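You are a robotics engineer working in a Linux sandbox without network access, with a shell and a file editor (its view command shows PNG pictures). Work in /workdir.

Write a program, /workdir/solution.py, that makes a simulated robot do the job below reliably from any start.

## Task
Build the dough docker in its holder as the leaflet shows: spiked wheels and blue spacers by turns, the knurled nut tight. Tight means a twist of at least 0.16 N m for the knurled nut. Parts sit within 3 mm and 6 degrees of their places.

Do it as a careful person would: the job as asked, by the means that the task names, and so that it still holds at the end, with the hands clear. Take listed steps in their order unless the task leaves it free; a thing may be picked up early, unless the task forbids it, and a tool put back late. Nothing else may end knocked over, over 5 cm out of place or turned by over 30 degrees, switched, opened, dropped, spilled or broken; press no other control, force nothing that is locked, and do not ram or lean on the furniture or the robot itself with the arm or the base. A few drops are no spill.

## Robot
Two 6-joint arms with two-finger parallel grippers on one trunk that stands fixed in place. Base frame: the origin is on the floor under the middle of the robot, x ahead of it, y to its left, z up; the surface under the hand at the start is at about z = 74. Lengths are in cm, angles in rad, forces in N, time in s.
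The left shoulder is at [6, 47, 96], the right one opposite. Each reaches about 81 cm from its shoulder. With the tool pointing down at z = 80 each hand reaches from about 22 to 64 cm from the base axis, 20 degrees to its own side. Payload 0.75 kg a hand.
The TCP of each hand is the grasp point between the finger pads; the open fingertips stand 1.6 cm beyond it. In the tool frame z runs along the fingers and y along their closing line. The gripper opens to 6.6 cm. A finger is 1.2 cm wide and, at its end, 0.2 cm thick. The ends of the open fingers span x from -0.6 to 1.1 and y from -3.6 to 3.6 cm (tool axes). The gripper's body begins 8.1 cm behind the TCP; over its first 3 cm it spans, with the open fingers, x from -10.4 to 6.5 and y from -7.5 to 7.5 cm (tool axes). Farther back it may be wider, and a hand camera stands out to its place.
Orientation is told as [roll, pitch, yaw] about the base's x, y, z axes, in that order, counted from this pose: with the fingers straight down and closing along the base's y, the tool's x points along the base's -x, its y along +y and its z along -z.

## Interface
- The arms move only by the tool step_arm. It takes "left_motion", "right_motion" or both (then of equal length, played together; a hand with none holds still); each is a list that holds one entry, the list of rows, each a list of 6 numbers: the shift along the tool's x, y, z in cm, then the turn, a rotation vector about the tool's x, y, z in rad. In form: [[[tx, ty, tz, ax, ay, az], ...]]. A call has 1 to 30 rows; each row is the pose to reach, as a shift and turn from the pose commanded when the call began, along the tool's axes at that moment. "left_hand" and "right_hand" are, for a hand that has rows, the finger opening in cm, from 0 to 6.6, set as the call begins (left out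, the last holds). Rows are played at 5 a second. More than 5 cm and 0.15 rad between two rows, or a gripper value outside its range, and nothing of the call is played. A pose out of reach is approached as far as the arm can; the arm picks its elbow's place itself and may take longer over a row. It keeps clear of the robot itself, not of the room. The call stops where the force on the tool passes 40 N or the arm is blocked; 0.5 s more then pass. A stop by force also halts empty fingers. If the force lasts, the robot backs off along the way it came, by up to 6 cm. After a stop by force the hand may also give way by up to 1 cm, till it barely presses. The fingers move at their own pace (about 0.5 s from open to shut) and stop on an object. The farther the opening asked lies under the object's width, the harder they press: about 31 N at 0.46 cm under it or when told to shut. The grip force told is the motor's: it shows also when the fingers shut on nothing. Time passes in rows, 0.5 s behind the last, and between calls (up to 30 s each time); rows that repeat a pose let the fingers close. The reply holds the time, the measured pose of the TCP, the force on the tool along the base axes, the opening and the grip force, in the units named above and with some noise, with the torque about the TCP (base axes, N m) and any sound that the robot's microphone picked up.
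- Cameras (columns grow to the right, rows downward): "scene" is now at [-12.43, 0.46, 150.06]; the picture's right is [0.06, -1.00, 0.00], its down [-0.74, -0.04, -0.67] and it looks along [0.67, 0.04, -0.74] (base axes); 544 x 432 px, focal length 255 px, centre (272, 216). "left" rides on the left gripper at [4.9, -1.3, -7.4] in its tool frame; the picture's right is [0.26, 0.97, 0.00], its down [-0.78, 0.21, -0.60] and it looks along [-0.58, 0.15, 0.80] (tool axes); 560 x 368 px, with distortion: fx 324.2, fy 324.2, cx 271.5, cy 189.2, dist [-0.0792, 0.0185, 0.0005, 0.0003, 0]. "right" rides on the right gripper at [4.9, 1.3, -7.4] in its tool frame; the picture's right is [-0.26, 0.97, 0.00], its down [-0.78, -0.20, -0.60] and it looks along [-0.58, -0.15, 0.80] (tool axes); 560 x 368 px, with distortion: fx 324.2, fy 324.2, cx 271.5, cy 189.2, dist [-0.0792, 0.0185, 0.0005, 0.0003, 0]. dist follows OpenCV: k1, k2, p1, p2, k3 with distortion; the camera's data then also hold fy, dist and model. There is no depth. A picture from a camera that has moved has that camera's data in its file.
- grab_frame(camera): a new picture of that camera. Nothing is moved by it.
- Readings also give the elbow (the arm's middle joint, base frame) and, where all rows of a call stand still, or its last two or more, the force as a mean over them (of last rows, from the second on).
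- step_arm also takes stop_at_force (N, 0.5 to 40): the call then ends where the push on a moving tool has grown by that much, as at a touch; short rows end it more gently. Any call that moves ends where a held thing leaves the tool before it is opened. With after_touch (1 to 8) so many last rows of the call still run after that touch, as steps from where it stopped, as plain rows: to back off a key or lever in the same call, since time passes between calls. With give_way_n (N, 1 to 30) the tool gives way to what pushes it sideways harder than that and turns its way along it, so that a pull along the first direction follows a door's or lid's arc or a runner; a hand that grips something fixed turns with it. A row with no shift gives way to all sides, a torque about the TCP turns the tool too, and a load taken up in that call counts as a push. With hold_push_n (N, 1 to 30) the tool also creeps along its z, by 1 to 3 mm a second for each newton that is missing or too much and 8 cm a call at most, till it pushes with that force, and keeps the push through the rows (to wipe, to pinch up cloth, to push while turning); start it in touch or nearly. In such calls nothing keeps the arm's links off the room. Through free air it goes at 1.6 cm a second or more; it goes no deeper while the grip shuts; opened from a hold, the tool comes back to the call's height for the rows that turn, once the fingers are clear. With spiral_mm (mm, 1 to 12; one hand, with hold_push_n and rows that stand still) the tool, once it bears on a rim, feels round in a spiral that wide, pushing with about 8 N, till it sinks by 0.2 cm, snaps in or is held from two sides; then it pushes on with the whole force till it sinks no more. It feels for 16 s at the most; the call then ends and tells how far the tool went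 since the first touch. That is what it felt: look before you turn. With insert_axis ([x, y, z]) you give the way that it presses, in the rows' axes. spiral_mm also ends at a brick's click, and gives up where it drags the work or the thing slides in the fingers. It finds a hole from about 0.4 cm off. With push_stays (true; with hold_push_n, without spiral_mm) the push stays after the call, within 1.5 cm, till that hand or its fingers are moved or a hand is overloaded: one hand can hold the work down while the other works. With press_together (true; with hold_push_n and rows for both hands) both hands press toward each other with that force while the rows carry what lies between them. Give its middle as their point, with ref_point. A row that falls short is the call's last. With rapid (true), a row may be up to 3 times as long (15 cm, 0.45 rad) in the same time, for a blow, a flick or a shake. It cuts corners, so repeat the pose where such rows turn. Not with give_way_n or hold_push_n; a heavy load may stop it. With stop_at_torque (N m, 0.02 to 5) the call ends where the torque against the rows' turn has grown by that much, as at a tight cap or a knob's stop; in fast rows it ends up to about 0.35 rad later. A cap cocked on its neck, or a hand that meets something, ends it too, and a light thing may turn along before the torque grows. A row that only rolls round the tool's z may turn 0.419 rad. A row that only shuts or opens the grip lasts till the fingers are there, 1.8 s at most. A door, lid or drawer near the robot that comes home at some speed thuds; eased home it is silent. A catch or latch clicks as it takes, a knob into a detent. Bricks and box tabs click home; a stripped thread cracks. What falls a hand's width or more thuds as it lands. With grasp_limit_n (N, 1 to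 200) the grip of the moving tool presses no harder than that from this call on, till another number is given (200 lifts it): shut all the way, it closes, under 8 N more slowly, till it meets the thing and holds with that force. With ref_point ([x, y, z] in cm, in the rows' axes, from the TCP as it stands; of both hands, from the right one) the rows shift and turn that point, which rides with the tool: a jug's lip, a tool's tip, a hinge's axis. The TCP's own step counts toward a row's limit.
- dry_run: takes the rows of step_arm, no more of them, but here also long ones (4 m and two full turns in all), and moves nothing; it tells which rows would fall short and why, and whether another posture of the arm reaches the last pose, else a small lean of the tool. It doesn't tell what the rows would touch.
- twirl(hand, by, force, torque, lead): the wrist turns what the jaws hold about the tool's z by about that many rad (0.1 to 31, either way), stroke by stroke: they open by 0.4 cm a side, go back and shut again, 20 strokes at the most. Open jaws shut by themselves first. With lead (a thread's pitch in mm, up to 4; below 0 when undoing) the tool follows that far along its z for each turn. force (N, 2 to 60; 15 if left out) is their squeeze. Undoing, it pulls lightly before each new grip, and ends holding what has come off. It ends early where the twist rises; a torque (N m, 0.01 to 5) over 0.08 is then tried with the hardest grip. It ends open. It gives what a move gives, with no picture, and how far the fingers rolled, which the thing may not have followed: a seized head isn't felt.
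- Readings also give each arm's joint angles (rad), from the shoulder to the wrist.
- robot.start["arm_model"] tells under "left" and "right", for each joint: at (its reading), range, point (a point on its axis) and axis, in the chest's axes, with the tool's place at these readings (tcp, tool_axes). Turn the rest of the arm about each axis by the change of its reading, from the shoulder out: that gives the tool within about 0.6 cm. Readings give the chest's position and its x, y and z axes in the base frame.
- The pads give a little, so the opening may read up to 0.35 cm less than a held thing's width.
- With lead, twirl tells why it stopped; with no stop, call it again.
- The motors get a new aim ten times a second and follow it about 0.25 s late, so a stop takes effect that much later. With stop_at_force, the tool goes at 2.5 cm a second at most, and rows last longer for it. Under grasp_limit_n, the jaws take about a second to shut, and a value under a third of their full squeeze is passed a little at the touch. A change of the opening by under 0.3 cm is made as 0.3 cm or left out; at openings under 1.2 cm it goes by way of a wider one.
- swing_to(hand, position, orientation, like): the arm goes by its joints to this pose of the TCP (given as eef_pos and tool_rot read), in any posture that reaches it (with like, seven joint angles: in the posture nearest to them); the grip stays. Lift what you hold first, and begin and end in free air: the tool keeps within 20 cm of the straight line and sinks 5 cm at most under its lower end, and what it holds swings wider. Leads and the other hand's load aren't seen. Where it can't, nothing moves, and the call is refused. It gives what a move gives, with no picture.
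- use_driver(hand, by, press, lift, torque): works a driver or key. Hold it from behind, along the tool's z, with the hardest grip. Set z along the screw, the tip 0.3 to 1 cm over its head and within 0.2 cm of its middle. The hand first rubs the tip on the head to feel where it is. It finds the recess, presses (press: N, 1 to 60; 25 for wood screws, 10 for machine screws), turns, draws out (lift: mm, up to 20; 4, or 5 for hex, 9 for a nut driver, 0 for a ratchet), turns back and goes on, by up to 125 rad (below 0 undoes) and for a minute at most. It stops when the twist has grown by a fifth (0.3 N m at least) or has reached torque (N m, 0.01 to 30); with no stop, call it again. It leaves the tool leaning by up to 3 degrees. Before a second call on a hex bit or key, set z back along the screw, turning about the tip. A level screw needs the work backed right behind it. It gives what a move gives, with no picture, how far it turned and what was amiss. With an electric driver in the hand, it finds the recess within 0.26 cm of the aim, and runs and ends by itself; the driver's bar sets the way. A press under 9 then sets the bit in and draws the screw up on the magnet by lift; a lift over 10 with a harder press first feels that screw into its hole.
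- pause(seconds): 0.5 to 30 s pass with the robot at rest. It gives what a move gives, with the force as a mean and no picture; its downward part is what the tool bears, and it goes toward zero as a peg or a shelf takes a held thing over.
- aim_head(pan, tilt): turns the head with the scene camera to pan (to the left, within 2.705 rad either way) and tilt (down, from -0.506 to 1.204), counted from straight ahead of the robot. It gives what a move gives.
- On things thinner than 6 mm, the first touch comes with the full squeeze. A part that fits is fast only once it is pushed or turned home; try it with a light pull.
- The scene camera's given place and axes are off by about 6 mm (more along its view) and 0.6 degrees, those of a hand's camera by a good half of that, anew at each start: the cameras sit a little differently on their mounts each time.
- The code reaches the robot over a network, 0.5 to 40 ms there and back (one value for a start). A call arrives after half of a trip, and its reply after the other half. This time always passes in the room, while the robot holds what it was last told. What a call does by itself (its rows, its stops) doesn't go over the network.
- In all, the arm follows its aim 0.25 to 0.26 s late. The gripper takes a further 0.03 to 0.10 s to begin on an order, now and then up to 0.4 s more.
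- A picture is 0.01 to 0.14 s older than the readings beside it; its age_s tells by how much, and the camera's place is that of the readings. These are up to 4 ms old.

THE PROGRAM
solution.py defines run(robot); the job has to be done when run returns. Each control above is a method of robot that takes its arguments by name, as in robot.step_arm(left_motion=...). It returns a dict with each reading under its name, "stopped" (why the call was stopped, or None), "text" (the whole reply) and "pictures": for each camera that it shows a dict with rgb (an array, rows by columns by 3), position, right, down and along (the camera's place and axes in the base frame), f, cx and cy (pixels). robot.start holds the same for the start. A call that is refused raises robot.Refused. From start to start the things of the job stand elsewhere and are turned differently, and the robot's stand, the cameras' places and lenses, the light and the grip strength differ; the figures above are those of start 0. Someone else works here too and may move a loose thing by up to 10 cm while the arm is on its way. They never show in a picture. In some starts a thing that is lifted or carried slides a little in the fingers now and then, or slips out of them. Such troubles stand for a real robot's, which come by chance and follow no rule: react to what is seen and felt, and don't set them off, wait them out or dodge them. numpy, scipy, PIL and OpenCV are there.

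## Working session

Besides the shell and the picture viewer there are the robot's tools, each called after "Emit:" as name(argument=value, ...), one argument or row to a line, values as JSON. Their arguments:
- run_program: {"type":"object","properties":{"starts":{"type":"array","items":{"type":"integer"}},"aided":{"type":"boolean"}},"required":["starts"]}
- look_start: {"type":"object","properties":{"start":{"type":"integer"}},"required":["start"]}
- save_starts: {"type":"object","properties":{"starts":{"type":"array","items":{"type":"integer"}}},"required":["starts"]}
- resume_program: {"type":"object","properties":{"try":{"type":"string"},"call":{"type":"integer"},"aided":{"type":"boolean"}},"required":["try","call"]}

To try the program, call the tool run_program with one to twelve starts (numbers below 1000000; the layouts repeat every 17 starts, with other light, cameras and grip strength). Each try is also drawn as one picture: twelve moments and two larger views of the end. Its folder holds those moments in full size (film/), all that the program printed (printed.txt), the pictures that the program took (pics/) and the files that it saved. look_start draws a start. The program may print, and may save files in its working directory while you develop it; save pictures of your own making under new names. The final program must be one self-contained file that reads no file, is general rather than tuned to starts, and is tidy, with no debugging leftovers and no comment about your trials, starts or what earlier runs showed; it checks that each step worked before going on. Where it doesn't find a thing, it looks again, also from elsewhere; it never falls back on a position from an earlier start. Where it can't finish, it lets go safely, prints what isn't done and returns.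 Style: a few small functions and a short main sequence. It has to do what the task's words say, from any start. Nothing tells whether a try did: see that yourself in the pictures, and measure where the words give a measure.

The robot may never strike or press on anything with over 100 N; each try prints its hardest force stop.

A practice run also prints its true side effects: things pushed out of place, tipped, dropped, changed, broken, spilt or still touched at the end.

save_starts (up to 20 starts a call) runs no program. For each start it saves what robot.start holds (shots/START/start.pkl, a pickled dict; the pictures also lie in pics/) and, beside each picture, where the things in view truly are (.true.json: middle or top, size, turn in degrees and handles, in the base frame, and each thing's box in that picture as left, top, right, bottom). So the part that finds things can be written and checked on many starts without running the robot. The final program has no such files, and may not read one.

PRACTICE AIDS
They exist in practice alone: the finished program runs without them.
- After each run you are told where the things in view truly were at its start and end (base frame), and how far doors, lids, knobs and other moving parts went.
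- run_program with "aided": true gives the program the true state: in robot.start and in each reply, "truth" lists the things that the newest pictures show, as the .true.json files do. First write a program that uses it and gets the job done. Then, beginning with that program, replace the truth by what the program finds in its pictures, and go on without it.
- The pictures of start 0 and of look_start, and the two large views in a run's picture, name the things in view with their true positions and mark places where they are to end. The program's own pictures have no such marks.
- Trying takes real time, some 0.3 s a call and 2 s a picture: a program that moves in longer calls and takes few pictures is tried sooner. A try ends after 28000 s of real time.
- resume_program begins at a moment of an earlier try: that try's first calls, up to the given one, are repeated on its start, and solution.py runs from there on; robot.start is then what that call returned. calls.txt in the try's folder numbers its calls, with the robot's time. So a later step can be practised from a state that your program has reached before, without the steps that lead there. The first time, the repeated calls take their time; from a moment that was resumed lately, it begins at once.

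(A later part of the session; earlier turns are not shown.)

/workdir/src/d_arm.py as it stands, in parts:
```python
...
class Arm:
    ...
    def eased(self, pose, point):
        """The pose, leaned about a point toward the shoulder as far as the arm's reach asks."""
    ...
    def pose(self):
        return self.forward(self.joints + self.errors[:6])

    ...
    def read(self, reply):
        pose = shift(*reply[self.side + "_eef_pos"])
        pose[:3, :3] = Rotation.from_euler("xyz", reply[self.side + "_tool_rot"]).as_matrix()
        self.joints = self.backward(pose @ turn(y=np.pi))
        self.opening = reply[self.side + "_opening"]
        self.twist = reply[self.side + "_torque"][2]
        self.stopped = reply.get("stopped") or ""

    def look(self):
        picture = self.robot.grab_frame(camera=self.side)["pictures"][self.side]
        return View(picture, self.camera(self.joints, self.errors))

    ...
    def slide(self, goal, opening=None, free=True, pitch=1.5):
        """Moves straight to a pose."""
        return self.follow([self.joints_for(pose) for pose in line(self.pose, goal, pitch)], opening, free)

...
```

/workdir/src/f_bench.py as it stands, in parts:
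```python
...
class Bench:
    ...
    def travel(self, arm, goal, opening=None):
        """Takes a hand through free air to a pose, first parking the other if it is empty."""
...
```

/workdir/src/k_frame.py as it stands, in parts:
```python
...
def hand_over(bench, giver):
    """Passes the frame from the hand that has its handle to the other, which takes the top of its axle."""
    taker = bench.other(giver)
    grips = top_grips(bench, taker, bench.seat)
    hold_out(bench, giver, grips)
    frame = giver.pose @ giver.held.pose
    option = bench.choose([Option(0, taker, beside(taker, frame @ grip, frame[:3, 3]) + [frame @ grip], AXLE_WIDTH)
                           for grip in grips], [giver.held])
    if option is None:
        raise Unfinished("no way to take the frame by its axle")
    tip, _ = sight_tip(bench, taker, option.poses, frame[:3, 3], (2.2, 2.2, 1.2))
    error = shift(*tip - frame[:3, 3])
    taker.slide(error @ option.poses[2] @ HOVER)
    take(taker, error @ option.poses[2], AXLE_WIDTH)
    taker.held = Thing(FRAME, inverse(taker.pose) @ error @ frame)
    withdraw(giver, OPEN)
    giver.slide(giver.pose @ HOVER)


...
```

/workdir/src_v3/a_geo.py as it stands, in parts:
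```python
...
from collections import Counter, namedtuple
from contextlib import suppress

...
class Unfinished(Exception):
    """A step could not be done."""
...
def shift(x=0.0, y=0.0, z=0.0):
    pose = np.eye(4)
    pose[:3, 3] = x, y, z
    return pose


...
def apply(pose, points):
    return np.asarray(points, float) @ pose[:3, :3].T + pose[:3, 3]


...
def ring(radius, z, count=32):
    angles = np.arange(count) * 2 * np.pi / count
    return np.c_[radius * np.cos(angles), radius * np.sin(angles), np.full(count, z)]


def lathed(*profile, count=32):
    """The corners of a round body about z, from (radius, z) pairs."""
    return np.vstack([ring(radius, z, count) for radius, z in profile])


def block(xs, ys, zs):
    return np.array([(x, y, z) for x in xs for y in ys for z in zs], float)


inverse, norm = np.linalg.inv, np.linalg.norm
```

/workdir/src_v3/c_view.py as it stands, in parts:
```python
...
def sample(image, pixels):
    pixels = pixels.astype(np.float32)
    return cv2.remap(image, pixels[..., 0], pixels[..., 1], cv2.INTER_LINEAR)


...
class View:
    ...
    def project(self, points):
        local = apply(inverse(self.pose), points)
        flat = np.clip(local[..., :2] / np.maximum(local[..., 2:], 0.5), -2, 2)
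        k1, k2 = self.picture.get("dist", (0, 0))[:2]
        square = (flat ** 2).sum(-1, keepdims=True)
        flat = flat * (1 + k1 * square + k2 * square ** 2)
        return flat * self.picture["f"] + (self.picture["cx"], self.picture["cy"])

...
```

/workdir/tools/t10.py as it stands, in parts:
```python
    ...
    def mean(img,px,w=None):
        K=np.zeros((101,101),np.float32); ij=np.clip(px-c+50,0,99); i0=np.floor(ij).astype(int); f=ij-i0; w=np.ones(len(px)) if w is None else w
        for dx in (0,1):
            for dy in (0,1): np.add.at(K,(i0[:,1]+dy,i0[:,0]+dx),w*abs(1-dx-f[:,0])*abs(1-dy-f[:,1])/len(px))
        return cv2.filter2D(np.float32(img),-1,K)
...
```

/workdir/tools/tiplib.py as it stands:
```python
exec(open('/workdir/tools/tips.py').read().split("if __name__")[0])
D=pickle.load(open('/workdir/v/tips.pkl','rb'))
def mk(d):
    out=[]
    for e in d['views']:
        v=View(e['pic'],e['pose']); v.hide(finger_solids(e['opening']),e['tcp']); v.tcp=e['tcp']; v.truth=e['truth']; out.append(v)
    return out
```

```bash
cd /workdir && cat > src/j_tip.py <<'EOF'


# ---------------------------------------------------------------- finding the axle's tip

def beside(arm, pose, tip):
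    """Two poses, turned as a given one, in which the camera sees the tip on either side of the fingers."""
    seen = apply(inverse(pose), tip)
    return [arm.eased(pose @ shift(*seen - (x, y * arm.sign, 5.6)), tip) for x, y in ((1.5, 4.7), (0.5, -4.6))]


def tip_rays(view, guess, reach):
    """Where a view shows an even grey disc with edges along the thread's outline: (score, way from the camera)."""
    colour = view.colour * np.float32((1, 4, 1))
    slope = (cv2.Sobel(colour, -1, 1, 0) + 1j * cv2.Sobel(colour, -1, 0, 1)) / 8
    power = (abs(slope) ** 2).sum(2)
    grain = (slope ** 2).sum(2) / (power + 0.012 ** 2)
    layers = np.float32(np.dstack([grain.real, grain.imag, power / (power + 0.012 ** 2), view.colour[..., 2]]))
    steps = np.linspace(-reach, reach, 171)
    points = guess + block(steps, steps, [0])
    pixels = view.project(points)

    def around(pattern):
        return sample(layers, pixels[:, None] + view.project(pattern) - view.project(guess))

    face = around(guess + np.r_[ring(0.17, 0, 12), ring(0.08, 0, 6)]).mean(1)
    score = -0.45 * face[:, 2] - np.maximum(abs(face[:, 3]) - 0.2, 0)
    for corners in (lathed((0.39, -1.3), (0.39, -0.1), (0.29, 0)), ring(0.29, 0)):
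        outline, _, normals = view.outline(guess + corners)
        upper = outline[:, 2] > guess[2] - 1.29
        found = around(outline[upper])
        score += ((found[..., 0] - 1j * found[..., 1]) * (normals[upper] @ (1, 1j)) ** 2).real.mean(1) / 2
    score = np.float32(score * (sample(view.hidden, pixels[None])[0] == 0)).reshape(171, 171)
    peaks = np.flatnonzero((score > 0.15) & (score == cv2.dilate(score, np.ones((15, 15)))))
    return [(score.flat[peak], points[peak] - view.pose[:3, 3]) for peak in peaks]


def find_tip(views, guess, reach):
    """The point near a guess where the rays of two views best meet on the axle's end, and their score."""
    cameras, best = np.array([view.pose[:3, 3] for view in views]), (guess, 0.0)
    for pair in product(*[tip_rays(view, guess, reach) for view in views]):
        scores, rays = map(np.array, zip(*pair))
        lengths = np.linalg.lstsq(rays.T * (1, -1), cameras[1] - cameras[0], rcond=None)[0]
        ends = cameras + lengths[:, None] * rays
        score = scores.mean() - 0.4 * norm(ends[0] - ends[1]) ** 2 - 0.5 * ((ends[:, 2].mean() - guess[2]) / reach) ** 2
        if score > best[1]:
            best = ends.mean(0), score
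    return best


def sight_tip(bench, arm, poses, guess, reach=2.0):
    """Looks at the tip from two poses beside it; gives its place and the last view."""
    bench.travel(arm, poses[0])
    views = [bench.look(arm)]
    arm.slide(poses[1], pitch=3)
    views.append(bench.look(arm))
    tip, score = find_tip(views, guess, reach)
    if score < 0.3:
        raise Unfinished("the axle's tip is not where it should be")
    return tip, views[1]
EOF
sed -i 's/^from contextlib import suppress/from contextlib import suppress\nfrom itertools import product/' src/a_geo.py
sed -i 's/frame\[:3, 3\], (2.2, 2.2, 1.2))/frame[:3, 3], 3.5)/' src/k_frame.py
cat > tools/t13.py <<'EOF'
exec(open('/workdir/tools/tiplib.py').read())
t=time.time(); S=[]; N=[]
for i,d in enumerate(D):
    vs=mk(d); hand=d['guess'][2]>94; tip,s=find_tip(vs,d['guess'],3.5 if hand else 2.0); S.append(s)
    if norm(tip-d['tip'])>.25 or s<.42: print(i,d['run'],d['n'],'hand'*int(hand),'off',tip-d['guess'],'vs old',tip-d['tip'],round(s,2),d['score'])
    if i%3==0: N.append(find_tip(vs,d['guess']+vs[0].tcp[:3,0]*np.array([-4.2,-4.2,0]),2.0)[1])
print(np.percentile(S,[0,2,5,50]),np.percentile(N,[50,90,95,100]),(time.time()-t)/len(D))
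EOF
python3 tools/t13.py
```

```text
41 038_start5 78 hand off [-0.6  -0.3  -0.04] vs old [ 0.   -0.04 -0.23] 0.4 0.83
50 038_start5 264  off [ 0.95  0.21 -0.13] vs old [-0.01 -0.   -0.05] 0.42 0.86
51 038_start5 285  off [ 1.18  0.24 -0.14] vs old [-0.05  0.01 -0.01] 0.38 0.72
52 038_start5 306  off [ 1.24  0.28 -0.11] vs old [ 0.71  1.12 -0.49] 0.29 0.35
53 038_start5 315  off [ 1.01  0.04 -0.2 ] vs old [-0.14  0.08  0.11] 0.35 0.58
65 038_start6 343  off [ 0.03 -0.05 -0.32] vs old [ 0.05  0.04 -0.15] 0.42 0.8
75 038_start8 288  off [-0.5   1.37 -0.27] vs old [-0.19  0.05  0.35] 0.5 0.41
80 038_start8 372  off [-0.04  0.15  0.25] vs old [-0.27  0.4  -0.65] 0.43 0.54
81 038_start8 381  off [-0.13 -0.15  0.28] vs old [ 0.1  -0.08 -0.5 ] 0.51 0.66
82 038_start9 56 hand off [-0.5   0.86  0.12] vs old [ 1.8  -0.82 -0.98] 0.39 0.47
83 038_start9 69 hand off [ 0.34  0.   -1.97] vs old [-0.12  0.14 -2.31] 0.36 0.42
84 038_start9 93 hand off [ 0.82 -0.36 -1.51] vs old [ 1.98  0.33 -2.14] 0.35 0.46
85 038_start9 104 hand off [ 0.44 -0.44 -1.49] vs old [-1.06 -0.16 -2.68] 0.5 0.59
111 038_start12 298  off [ 0.13  0.21 -0.26] vs old [ 0.04  0.   -0.09] 0.31 0.81
127 038_start14 124  off [-0.34  0.16 -0.13] vs old [-0.52 -0.32 -1.03] 0.67 0.58
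128 038_start14 135  off [-0.33  0.12 -0.19] vs old [-0.42 -0.36 -0.84] 0.64 0.53
131 038_start14 188  off [-0.09  0.   -0.09] vs old [-0.47 -0.38 -0.89] 0.69 0.6
136 038_start14 291  off [-0.3  -0.01 -0.25] vs old [ 0.23 -0.08  0.45] 0.53 0.5
138 038_start14 321  off [-0.61  0.13 -0.26] vs old [-0.08 -0.01 -0.28] 0.47 0.54
166 035_start7 203  off [-0.03  0.07 -0.13] vs old [ 0.02 -0.03  1.47] 0.7 0.89
174 035_start2 79 hand off [-1.25 -0.79 -0.36] vs old [-0.03  0.06  0.12] 0.36 0.62
[0.29 0.35 0.41 0.61] [0.   0.13 0.17 0.2 ] 0.2112337589263916
```

```bash
cd /workdir; wc -l src/*.py dev/*.py; cat src/a_geo.py src/b_models.py src/c_view.py src/d_arm.py
```

```text
    87 src/a_geo.py
    96 src/b_models.py
   128 src/c_view.py
   204 src/d_arm.py
    69 src/e_maps.py
   292 src/f_bench.py
    92 src/g_survey.py
   117 src/h_pick.py
   104 src/i_holder.py
    59 src/j_tip.py
   130 src/k_frame.py
    70 src/l_thread.py
    93 src/m_nut.py
    54 src/n_main.py
     1 dev/all.py
    15 dev/d1.py
    23 dev/e1.py
    10 dev/e10.py
     8 dev/e11.py
    17 dev/e2.py
    18 dev/e3.py
    23 dev/e4.py
    11 dev/e5.py
    16 dev/e6.py
    18 dev/e7.py
    26 dev/e8.py
    14 dev/e9.py
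     1 dev/f1.py
    10 dev/f2.py
     5 dev/f3.py
    29 dev/f4.py
   140 dev/harness.py
  1980 total
"""Builds the dough docker in its holder: the frame, wheels and spacers by turns, the nut.

Lengths are in cm, angles in rad, and a pose is a 4 x 4 matrix in the base frame.
"""
from collections import Counter, namedtuple
from contextlib import suppress
from itertools import product

import cv2
import numpy as np
from scipy.spatial.transform import Rotation

TABLE = 74.0


class Unfinished(Exception):
    """A step could not be done."""


# ---------------------------------------------------------------- poses and shapes

def shift(x=0.0, y=0.0, z=0.0):
    pose = np.eye(4)
    pose[:3, 3] = x, y, z
    return pose


def turn(x=0.0, y=0.0, z=0.0):
    pose = np.eye(4)
    pose[:3, :3] = cv2.Rodrigues(np.array([x, y, z], float))[0]
    return pose


def moved(step):
    """The pose of a shift and a rotation vector, given as six numbers."""
    return shift(*step[:3]) @ turn(*step[3:6])


def step_between(start, end):
    """The shift and rotation vector that lead from one pose to another, in the first's axes."""
    pose = inverse(start) @ end
    return np.r_[pose[:3, 3], Rotation.from_matrix(pose[:3, :3]).as_rotvec()]


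def apply(pose, points):
    return np.asarray(points, float) @ pose[:3, :3].T + pose[:3, 3]


def lifted(pose, height):
    return shift(z=height) @ pose


def heading(pose):
    return np.arctan2(pose[1, 0], pose[0, 0])


def upright(point, yaw=0.0):
    return shift(*point) @ turn(z=yaw)


def tool(point, yaw, lean=0.0):
    """A tool pose with a level closing line; the fingers lean toward the camera's side, yaw."""
    return upright(point, yaw) @ turn(y=-lean) @ turn(x=np.pi)


def line(start, end, pitch=1.5):
    """The poses on the straight way from start to end."""
    step = step_between(start, end)
    count = int(max(norm(step[:3]) / pitch, norm(step[3:]) / 0.1)) + 1
    return [start @ moved(step * k / count) for k in range(1, count + 1)]


def ring(radius, z, count=32):
    angles = np.arange(count) * 2 * np.pi / count
    return np.c_[radius * np.cos(angles), radius * np.sin(angles), np.full(count, z)]


def lathed(*profile, count=32):
    """The corners of a round body about z, from (radius, z) pairs."""
    return np.vstack([ring(radius, z, count) for radius, z in profile])


def block(xs, ys, zs):
    return np.array([(x, y, z) for x in xs for y in ys for z in zs], float)


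inverse, norm = np.linalg.inv, np.linalg.norm


# ---------------------------------------------------------------- the things

# A solid is convex. Its edge lists the changes of (light, green, blue) of which one is met on
# leaving it, each scaled to 1; against numbers the solids behind that edge, 0 for none.
Solid = namedtuple("Solid", "corners edge against", defaults=(None, (0,)))
# A kind of thing: its solids, its patches of colour from above, the turns in which it is sought,
# its radius and thickness if it is round, and the frame's own pose if it is a lying frame.
Kind = namedtuple("Kind", "name solids patches turns radius thickness lying", defaults=(0, 0, None))
# Something that stands in a hand's way: a rectangle grown by a radius, up to a height.
Obstacle = namedtuple("Obstacle", "pose half radius top")


class Thing:
    def __init__(self, kind, pose):
        self.kind, self.pose = kind, pose


def placed(pose, solids):
    return [solid._replace(corners=apply(pose, solid.corners)) for solid in solids]


TO_GREEN, TO_LIGHT, TO_DARK, FROM_BLUE = [(0, 25, 0)], [(5, 0, 0)], [(-5, 0, 0)], [(0, 0, -5)]
TO_ANY = TO_GREEN + TO_LIGHT + TO_DARK
DARK, STEEL, CREAM, BLUE, WOOD = range(5)
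ALONG_X = turn(y=np.pi / 2)

SOCKET, RING_TOP, RING_RADIUS = shift(-7.5, 0, 0), 2.6, 1.8
PLATE = block((-12.5, 12.5), (-5, 5), (0.2, 0.95))
HOLDER = Kind("holder", [
    Solid(PLATE, TO_GREEN),
    Solid(apply(SOCKET, ring(RING_RADIUS, RING_TOP)), TO_DARK, (0, 1)),
    Solid(apply(SOCKET, ring(0.845, RING_TOP)), TO_LIGHT, (2,)),
    Solid(block((6, 8.44), (-2.19, 2.19), (1, 10.7)), TO_GREEN),
], {DARK: [PLATE]}, np.radians(range(0, 180, 3)))

# The frame's origin is its threaded tip; z runs up the axle and x along the handle.
FOOT, COLLAR, THREAD, WIRE_X, HANDLE_Z = -16.0, -12.6, -1.4, 5.0, -7.12
SEAT = SOCKET @ shift(z=17.2)


def frame_solids(edge, girth=1.0):
    """The steel rods, which seem thinner where their sides mirror the table, then the handle."""
    handle = shift(z=HANDLE_Z) @ ALONG_X
    rods = [(np.eye(4), 0.8, FOOT + 0.05, -14.6), (shift(z=-13.62) @ ALONG_X, 0.37, 1, WIRE_X - 0.9),
            (np.eye(4), 1.1, -14.6, COLLAR - 0.08), (shift(WIRE_X), 0.37, -12.7, HANDLE_Z - 0.9),
            (handle, 0.37, WIRE_X + 0.9, 8), (np.eye(4), 0.5, COLLAR, THREAD), (np.eye(4), 0.39, THREAD, -0.05)]
    return ([Solid(apply(pose, lathed((radius * girth, start), (radius * girth, end))), edge)
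             for pose, radius, start, end in rods]
            + [Solid(apply(handle, lathed((0.9, 8.03), (1.31, 9.3), (1.31, 18.6), (0.9, 19.2))), [(0, 0, 3)])])


def lying_frame(side):
    """The frame lying on one side or the other, about its middle."""
    lying = shift(-8, -8 * side, 1.48) @ turn(x=side * (np.pi / 2 - 0.025))
    solids = [solid._replace(edge=TO_GREEN) for solid in placed(lying, frame_solids(None, 0.85))]
    patches = {STEEL: [solid.corners for solid in solids[:-1]], WOOD: [solids[-1].corners]}
    return Kind("frame", solids, patches, np.radians(range(0, 360, 4)), lying=lying)


FRAME, LYING_FRAMES = Kind("frame", frame_solids(TO_ANY), {}, []), [lying_frame(1), lying_frame(-1)]
PINCH = shift(z=-2.3)  # where fingers hold the axle, and about which point it is seen from above
FRAME_FROM_ABOVE = placed(inverse(PINCH), [
    *frame_solids(None)[3:5], frame_solids(None)[1], Solid(ring(1.1, COLLAR), TO_DARK + TO_GREEN),
    *frame_solids(None)[5:], Solid(ring(0.29, 0), TO_LIGHT + TO_GREEN, (0, 6))])
FRAME_BALLS = np.array([(0, 0, z, 1.2) for z in range(-15, 0, 3)] + [(4.5, 0, -13, 1.2)]
                       + [(x, 0, HANDLE_Z, 1.7) for x in range(6, 20, 3)])

SPIKES = [apply(shift(z=0.7) @ turn(z=k * np.pi / 6) @ ALONG_X, lathed((0.28, 1.8), (0.135, 2.78), count=8))
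          for k in range(12)]
WHEEL = Kind("wheel", [Solid(spike, TO_GREEN + TO_DARK) for spike in SPIKES] + [
    Solid(lathed((1.8, 0.35), (1.8, 1.05)), TO_GREEN + TO_DARK),
    Solid(ring(0.54, 1.4), TO_LIGHT + TO_DARK, (13,)),
], {CREAM: SPIKES + [ring(1.8, 0)]}, np.radians(range(0, 30, 6)), 2.8, 1.4)
SPACER = Kind("spacer", [
    Solid(lathed((1.0, 0), (1.0, 1.0)), FROM_BLUE),
    Solid(ring(0.55, 1.0), TO_LIGHT + TO_DARK, (1,)),
], {BLUE: [ring(1.0, 0)]}, [0.0], 1.0, 1.0)
NUT = Kind("nut", [
    Solid(ring(1.3, 1.5), TO_GREEN + TO_DARK),
    Solid(ring(0.415, 1.5), TO_LIGHT + TO_DARK, (1,)),
], {STEEL: [ring(1.3, 0)]}, [0.0], 1.35, 1.5)
STACK = [WHEEL, SPACER] * 4 + [WHEEL]
ORDER = [FRAME, *STACK, NUT]

TIP = block((-0.2, 0.8), (0, 0.17), (1.65,))
KNUCKLE = np.array([(-1.47, 0.35, -2), (1.6, 0.35, -2), (-1.47, 1.78, -2), (1.5, 1.78, -2)])


def finger_solids(opening):
    """The ends of the two fingers, then the rest of them, in the tool's axes."""
    middle = (TIP.mean(0) + 3 * KNUCKLE) / 4 + (TIP[[0, 2, 1, 3]] - TIP.mean(0)) / 4
    pieces = [(np.r_[TIP, middle], TO_LIGHT), (np.r_[middle, block((-3.2, 2.6), (0.5, 3.6), (-5.5,))], None)]
    return [Solid((corners + (0, opening / 2, 0)) * (1, side, 1), edge)
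            for corners, edge in pieces for side in (1, -1)]


# ---------------------------------------------------------------- pictures

Fit = namedtuple("Fit", "pose support covariance")


def sample(image, pixels):
    pixels = pixels.astype(np.float32)
    return cv2.remap(image, pixels[..., 0], pixels[..., 1], cv2.INTER_LINEAR)


def best_of(fits):
    return max(fits, key=lambda fit: fit.support, default=Fit(None, 0.0, None))


def camera_pose(picture):
    pose = shift(*picture["position"])
    axes = np.c_[picture["right"], picture["down"], picture["along"]]
    pose[:3, :3] = Rotation.from_matrix(axes).as_matrix()
    return pose


class View:
    """A picture, its camera's pose, and the pixels that are hidden by known things."""

    def __init__(self, picture, pose):
        self.picture, self.pose = picture, pose
        self.rgb = cv2.GaussianBlur(picture["rgb"].astype(np.float32), (0, 0), 0.7)
        red, green, blue = cv2.split(np.log(cv2.GaussianBlur(self.rgb, (0, 0), 0.7) + 6))
        self.colour = np.dstack([(red + green + blue) / 3, green - (red + blue) / 2, blue - red])
        self.hidden = np.ones(red.shape, np.uint8)
        self.hidden[3:-3, 3:-3] = 0

    def project(self, points):
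        local = apply(inverse(self.pose), points)
        flat = np.clip(local[..., :2] / np.maximum(local[..., 2:], 0.5), -2, 2)
        k1, k2 = self.picture.get("dist", (0, 0))[:2]
        square = (flat ** 2).sum(-1, keepdims=True)
        flat = flat * (1 + k1 * square + k2 * square ** 2)
        return flat * self.picture["f"] + (self.picture["cx"], self.picture["cy"])

    def outline(self, corners):
        """Points along the outline of a convex body, their pixels and the outward normals."""
        local = apply(inverse(self.pose), corners)
        flat = local[:, :2] / np.maximum(local[:, 2:], 0.5) * self.picture["f"]
        hull = cv2.convexHull(flat.astype(np.float32), returnPoints=False)[:, 0]
        hull = np.r_[hull, hull[0]]
        along = np.r_[0, np.cumsum(norm(np.diff(flat[hull], axis=0), axis=1))]
        stops = np.linspace(0, along[-1], int(np.clip(along[-1] / 3, 12, 250)), endpoint=False)
        points, ahead = (np.array([np.interp(stops + extra, along, column)
                                   for column in corners[hull].T]).T for extra in (0.3, 0.4))
        pixels = self.project(points)
        tangents = self.project(ahead) - pixels
        return points, pixels, tangents[:, ::-1] * (1, -1) / (norm(tangents, axis=1)[:, None] + 1e-9)

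    def hide(self, solids, pose, margin=4):
        for solid in solids:
            pixels = self.outline(apply(pose, solid.corners))[1].astype(np.int32)
            cv2.fillPoly(self.hidden, [pixels], 1)
            cv2.polylines(self.hidden, [pixels], True, 1, 2 * margin + 1)

    def edges(self, solids, pose, span):
        """Seeks each solid's outline within span pixels of where the pose puts it.

        Gives the points sought, the pixels found, the normals, and which were found.
        """
        outlines = [self.outline(apply(pose, solid.corners)) for solid in solids]
        labels = np.zeros_like(self.hidden)
        for number, (_, pixels, _) in enumerate(outlines, 1):
            cv2.fillPoly(labels, [np.round(pixels).astype(np.int32)], number)
        labels[self.hidden > 0] = 255
        offsets = np.arange(-span - 2, span + 2.1, 0.5)
        results = []
        for number, (solid, (points, pixels, normals)) in enumerate(zip(solids, outlines), 1):
            outside, inside = (labels[tuple(np.clip(np.round(pixels + side * normals).astype(int)[:, ::-1],
                                                    0, np.array(labels.shape) - 1).T)] for side in (2.5, -2))
            keep = np.isin(outside, solid.against) & (inside <= number)
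            if solid.edge is None or not keep.any():
                continue
            probes = pixels[keep, None] + offsets[:, None] * normals[keep, None]
            rgb, colour = sample(self.rgb, probes), sample(self.colour, probes)
            slope = norm(rgb[:, 6:-2] - rgb[:, 2:-6], axis=2)
            change = (colour[:, 8:] - colour[:, :-8]) @ np.transpose(solid.edge)
            match = np.clip(change.max(2), 0, 1) * (sample(self.hidden, probes)[:, 4:-4] == 0)
            peak = (slope[:, 1:-1] >= slope[:, :-2]) & (slope[:, 1:-1] > slope[:, 2:])
            score = peak * (match * np.sqrt(slope) * np.exp(-(offsets[4:-4] / span) ** 2))[:, 1:-1]
            rows, best = np.arange(len(score)), score.argmax(1) + 1
            before, at, after = (slope[rows, best + k] for k in (-1, 0, 1))
            found = offsets[best + 4] + np.clip((after - before) / (8 * at - 4 * before - 4 * after + 1e-6), -0.5, 0.5)
            results.append((points[keep], pixels[keep] + found[:, None] * normals[keep], normals[keep],
                            (match[rows, best] > 0.5) & (score.max(1) > 0)))
        return [np.concatenate(part) for part in zip(*results)]

    def fit(self, solids, guess, spread, spans=(8, 5, 3, 2)):
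        """Moves the guessed pose, within about spread, till the solids' outlines lie on edges.

        The support is the share of the visible outline that then has an edge within a pixel.
        A seventh unknown takes up the blur, which puts all edges a little out or in.
        """
        state, stiffness = np.zeros(7), np.diag(1 / np.r_[spread, 0.4] ** 2)
        for span in spans:
            pose = guess @ moved(state)
            found = self.edges(solids, pose, span)
            if not found or found[3].sum() < 10:
                return Fit(guess, 0.0, None)
            points, pixels, normals, good = found
            points = apply(inverse(pose), points)

            def misses(state):
                projected = self.project(apply(guess @ moved(state), points))
                return ((projected - pixels) * normals).sum(1) + state[6]

            for scale in (span / 2, span / 3, span / 4):
                miss = misses(state)
                slopes = np.array([misses(state + 1e-5 * unit) - miss for unit in np.eye(7)]) / 1e-5
                weighted = slopes * good / (1 + (miss / scale) ** 2) ** 2
                covariance = inverse(weighted @ slopes.T + stiffness)
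                state = state - covariance @ (weighted @ miss + stiffness @ state)
        return Fit(guess @ moved(state), np.mean(good & (abs(misses(state)) < 1)), covariance[:6, :6])

    def seek(self, solids, guess, spread, reach, spans=(12, 8, 5, 3, 2)):
        """As fit, but unless that is plainly right, also from starts up to reach across the picture."""
        fits, steps = [self.fit(solids, guess, spread, spans)], np.linspace(-reach, reach, 5)
        if fits[0].support < 0.8:
            starts = block(steps, steps, [0]) @ self.pose[:3, :3].T
            fits += [self.fit(solids, shift(*start) @ guess, spread, spans) for start in starts]
        return best_of(fits)


# ---------------------------------------------------------------- the arms

UPPER_ARM, FOREARM, HAND = np.array([5.955, 0, 30]), 30.0, 19.98
LOWEST = np.array([-3.0, -1.7, 0.3, -3.0, 0.15, -3.03])
HIGHEST = np.array([3.0, 1.215, 3.05, 3.0, 2.17, 3.03])
SPARE = np.array([0.1, 0.04, 0.33, 0.2, 0.15, 0.1])
OPEN = 6.6
# Balls (x, y, z, radius) that enclose the hand, and a finger whose pad lies at y = 0.
HAND_BALLS = np.array([(0, 5.5, -9.2, 2.4), (0, -5.5, -9.2, 2.4), (0, 0, -10, 3.2), (4.7, 1, -8.6, 2.2),
                       (4.7, -1, -8.6, 2.2), (-6, 0, -12.2, 3), (-10, 0, -12.2, 4.2), (0, 0, -15, 4), (0, 0, -20, 4)])
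FINGER_BALLS = np.array([(0.3, 0.1, 1.2, 0.55), (0.25, 0.45, 0.2, 0.9), (0.1, 0.9, -1.6, 1.4),
                         (0, 1.5, -4.2, 2.3), (0, 2, -7, 2.3)])


class Arm:
    """An arm with soft, sticky joints whose readings are off by fixed errors.

    Joints are given as they are read; poses as they truly are.
    """

    def __init__(self, robot, side, errors):
        self.robot, self.side = robot, side
        self.sign = 1 if side == "left" else -1
        self.shoulder = np.array([6, 47 * self.sign, 96.0])
        self.rest = tool((34, 42 * self.sign, TABLE + 27), np.pi - 0.5 * self.sign)
        self.errors = errors  # of the six joints, then of the camera's mount
        self.sag = np.zeros(6)
        self.held = None  # a thing, with its pose in the tool's axes
        self.read(robot.start)
        self.aim = self.forward(self.joints)
        self.mount = inverse(self.aim) @ camera_pose(robot.start["pictures"][side])
        self.mount[:3, 3] = 4.855, -1.29 * self.sign, -7.385

    def links(self, joints):
        """The poses of the elbow and of the TCP."""
        elbow = shift(*self.shoulder) @ turn(z=joints[0]) @ turn(y=joints[1]) @ shift(*UPPER_ARM) @ turn(y=joints[2])
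        wrist = elbow @ shift(z=FOREARM) @ turn(z=joints[3]) @ turn(y=joints[4]) @ turn(z=joints[5])
        return elbow, wrist @ shift(z=HAND)

    def forward(self, joints):
        return self.links(joints)[1]

    def backward(self, pose):
        x, y, z = pose[:3, 3] - HAND * pose[:3, 2] - self.shoulder
        upper, kink = norm(UPPER_ARM), np.arctan2(UPPER_ARM[0], UPPER_ARM[2])
        bend = np.arccos(np.clip((x * x + y * y + z * z - upper ** 2 - FOREARM ** 2) / (2 * upper * FOREARM), -1, 1))
        pitch = np.arctan2(np.hypot(x, y), z) - np.arctan2(FOREARM * np.sin(bend), upper + FOREARM * np.cos(bend))
        wrist = turn(y=-pitch - bend) @ turn(z=-np.arctan2(y, x)) @ pose
        return np.array([np.arctan2(y, x), pitch - kink, bend + kink, np.arctan2(wrist[1, 2], wrist[0, 2]),
                         np.arccos(np.clip(wrist[2, 2], -1, 1)), np.arctan2(wrist[2, 1], -wrist[2, 0])])

    def joints_for(self, pose):
        return self.backward(pose) - self.errors[:6]

    def reaches(self, pose, spare=1.0):
        joints = self.joints_for(pose)
        return (joints > LOWEST + spare * SPARE).all() and (joints < HIGHEST - spare * SPARE).all()

    def eased(self, pose, point):
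        """The pose, leaned about a point toward the shoulder as far as the arm's reach asks."""
        axis = np.cross((0, 0, 1), self.shoulder - point)
        for lean in (0, 0.1, 0.2):
            leaned = shift(*point) @ turn(*lean * axis / norm(axis)) @ shift(*-point) @ pose
            if self.reaches(leaned):
                break
        return leaned

    @property
    def pose(self):
        return self.forward(self.joints + self.errors[:6])

    def camera(self, joints, errors):
        return self.forward(joints + errors[:6]) @ self.mount @ moved(errors[6:])

    def balls(self, joints, opening=None, bare=False):
        """Balls that enclose the forearm, the hand and, unless bare, its load."""
        elbow, pose = self.links(joints + self.errors[:6])
        finger = FINGER_BALLS + (0, (self.opening if opening is None else opening) / 2, 0, 0)
        hand = np.r_[HAND_BALLS, finger, finger * (1, -1, 1, 1)]
        if self.held and not bare:
            kind = self.held.kind
            load = FRAME_BALLS if kind is FRAME else np.array([(0, 0, kind.thickness / 2, kind.radius)])
            hand = np.r_[hand, np.c_[apply(self.held.pose, load[:, :3]), load[:, 3]]]
        forearm = apply(elbow, [(0, 0, z) for z in (0, 8, 16, 24)])
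        return np.r_[np.c_[apply(pose, hand[:, :3]), hand[:, 3]], np.c_[forearm, [4] * 4]]

    def path(self, stops):
        """Joint angles through some stops, as far apart as rows may be."""
        path = [stops[0]]
        for stop in stops[1:]:
            fine = [self.forward(joints) for joints in np.linspace(path[-1], stop, 7)]
            steps = np.array([step_between(*pair) for pair in zip(fine, fine[1:])])
            count = 6 * max(norm(steps[:, :3], axis=1).max() / 4.7, norm(steps[:, 3:], axis=1).max() / 0.14)
            path += list(np.linspace(path[-1], stop, int(count) + 2)[1:])
        return path

    def steadied(self, joints):
        """Like the given joint angles, but such that a frame that hangs from the fingers stays upright."""
        if not (self.held and self.opening < 1.5 and self.held.kind is FRAME):
            return joints
        frame = self.forward(joints) @ self.held.pose
        steady = self.backward(upright(frame[:3, 3], heading(frame)) @ inverse(self.held.pose))
        return np.clip(np.r_[steady[:5], joints[5]], LOWEST, HIGHEST)

    def read(self, reply):
        pose = shift(*reply[self.side + "_eef_pos"])
        pose[:3, :3] = Rotation.from_euler("xyz", reply[self.side + "_tool_rot"]).as_matrix()
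        self.joints = self.backward(pose @ turn(y=np.pi))
        self.opening = reply[self.side + "_opening"]
        self.twist = reply[self.side + "_torque"][2]
        self.stopped = reply.get("stopped") or ""

    def look(self):
        picture = self.robot.grab_frame(camera=self.side)["pictures"][self.side]
        return View(picture, self.camera(self.joints, self.errors))

    def friction(self, joints):
        """How far the aim must lead each joint to move it."""
        reach = norm(self.forward(joints)[:2, 3] - self.shoulder[:2])
        return np.array([4, 2 + 0.15 * reach, 4.5, 1.5, 1.5, 4]) / 1000

    def play(self, aims, opening=None, **options):
        """Plays the aims as rows; tells whether all were played."""
        for first in range(0, len(aims), 30):
            rows = aims[first:first + 30]
            call = {self.side + "_motion": [[step_between(self.aim, pose).tolist() for pose in rows]]}
            if opening is not None:
                call[self.side + "_hand"] = float(opening)
            reply = self.robot.step_arm(**call, **options)
            self.read(reply)
            short = self.stopped or "out of reach" in reply["text"]
            if "measured one" in self.stopped:
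                self.aim = self.forward(self.joints)
            else:
                self.aim = self.forward(self.joints - self.sag) if short or "hold_push_n" in options else rows[-1]
            if self.held and self.opening < 0.4:
                self.let_go(OPEN)
                raise Unfinished(f"something slipped out of the {self.side} hand")
            if short:
                return False
        return True

    def grip(self, opening, **options):
        self.play([self.aim] * 4, opening, **options)

    def let_go(self, opening):
        self.held = None
        self.grip(opening)

    def roll(self, angle, opening=None, pace=0.41, **options):
        """Turns the last joint alone to an angle."""
        by = angle - self.backward(self.aim)[5]
        steps = np.linspace(0, by, int(abs(by) / pace) + 2)
        return self.play([self.aim @ turn(z=step) for step in steps], opening, **options)

    def follow(self, path, opening=None, free=True):
        """Moves through a list of joint angles, leading each joint by its friction.

        In free air, what is left of the lag is taken as the sag of the joints.
        """
        aims, before = [self.aim], self.joints
        for joints in np.clip(path, LOWEST, HIGHEST):
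            way = np.sign(joints - before) * (abs(joints - before) > 0.0008)
            lead, before = way * self.friction(joints), joints
            aim = self.forward(joints - self.sag + lead)
            step = step_between(aims[-1], aim)
            aims += [aim] if norm(step[:3]) < 4.9 and norm(step[3:]) < 0.147 else line(aims[-1], aim, 4.5)
        played = self.play(aims[1:] + aims[-1:], opening)
        if played and free:
            self.sag += (self.joints - joints) * abs(way)
        return played

    def slide(self, goal, opening=None, free=True, pitch=1.5):
        """Moves straight to a pose."""
        return self.follow([self.joints_for(pose) for pose in line(self.pose, goal, pitch)], opening, free)

    def miss(self, goal):
        step = step_between(self.pose, goal)
        return max(norm(step[:3]), 6 * norm(step[3:]))

    def settle(self, goal, within=0.1, tries=4):
        """Moves straight to a pose and corrects till the readings show that it is there."""
        for _ in range(tries):
            if self.miss(goal) < within:
                return True
            self.slide(goal)
        return self.miss(goal) < within

    def sink(self, goal):
        """Comes slowly down to a pose; tells how high over it the hand stays."""
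        self.slide(goal, free=False, pitch=0.7)
        return self.pose[2, 3] - goal[2, 3]

    def land(self, goal):
        """As sink, but aims lower for as long as that brings the hand nearer."""
        high, lower = np.inf, 0
        for _ in range(3):
            before, high = high, self.sink(lifted(goal, -lower)) - lower
            if high < 0.15 or high > before - 0.1:
                break
            lower += min(high, 0.6)
        return high
```

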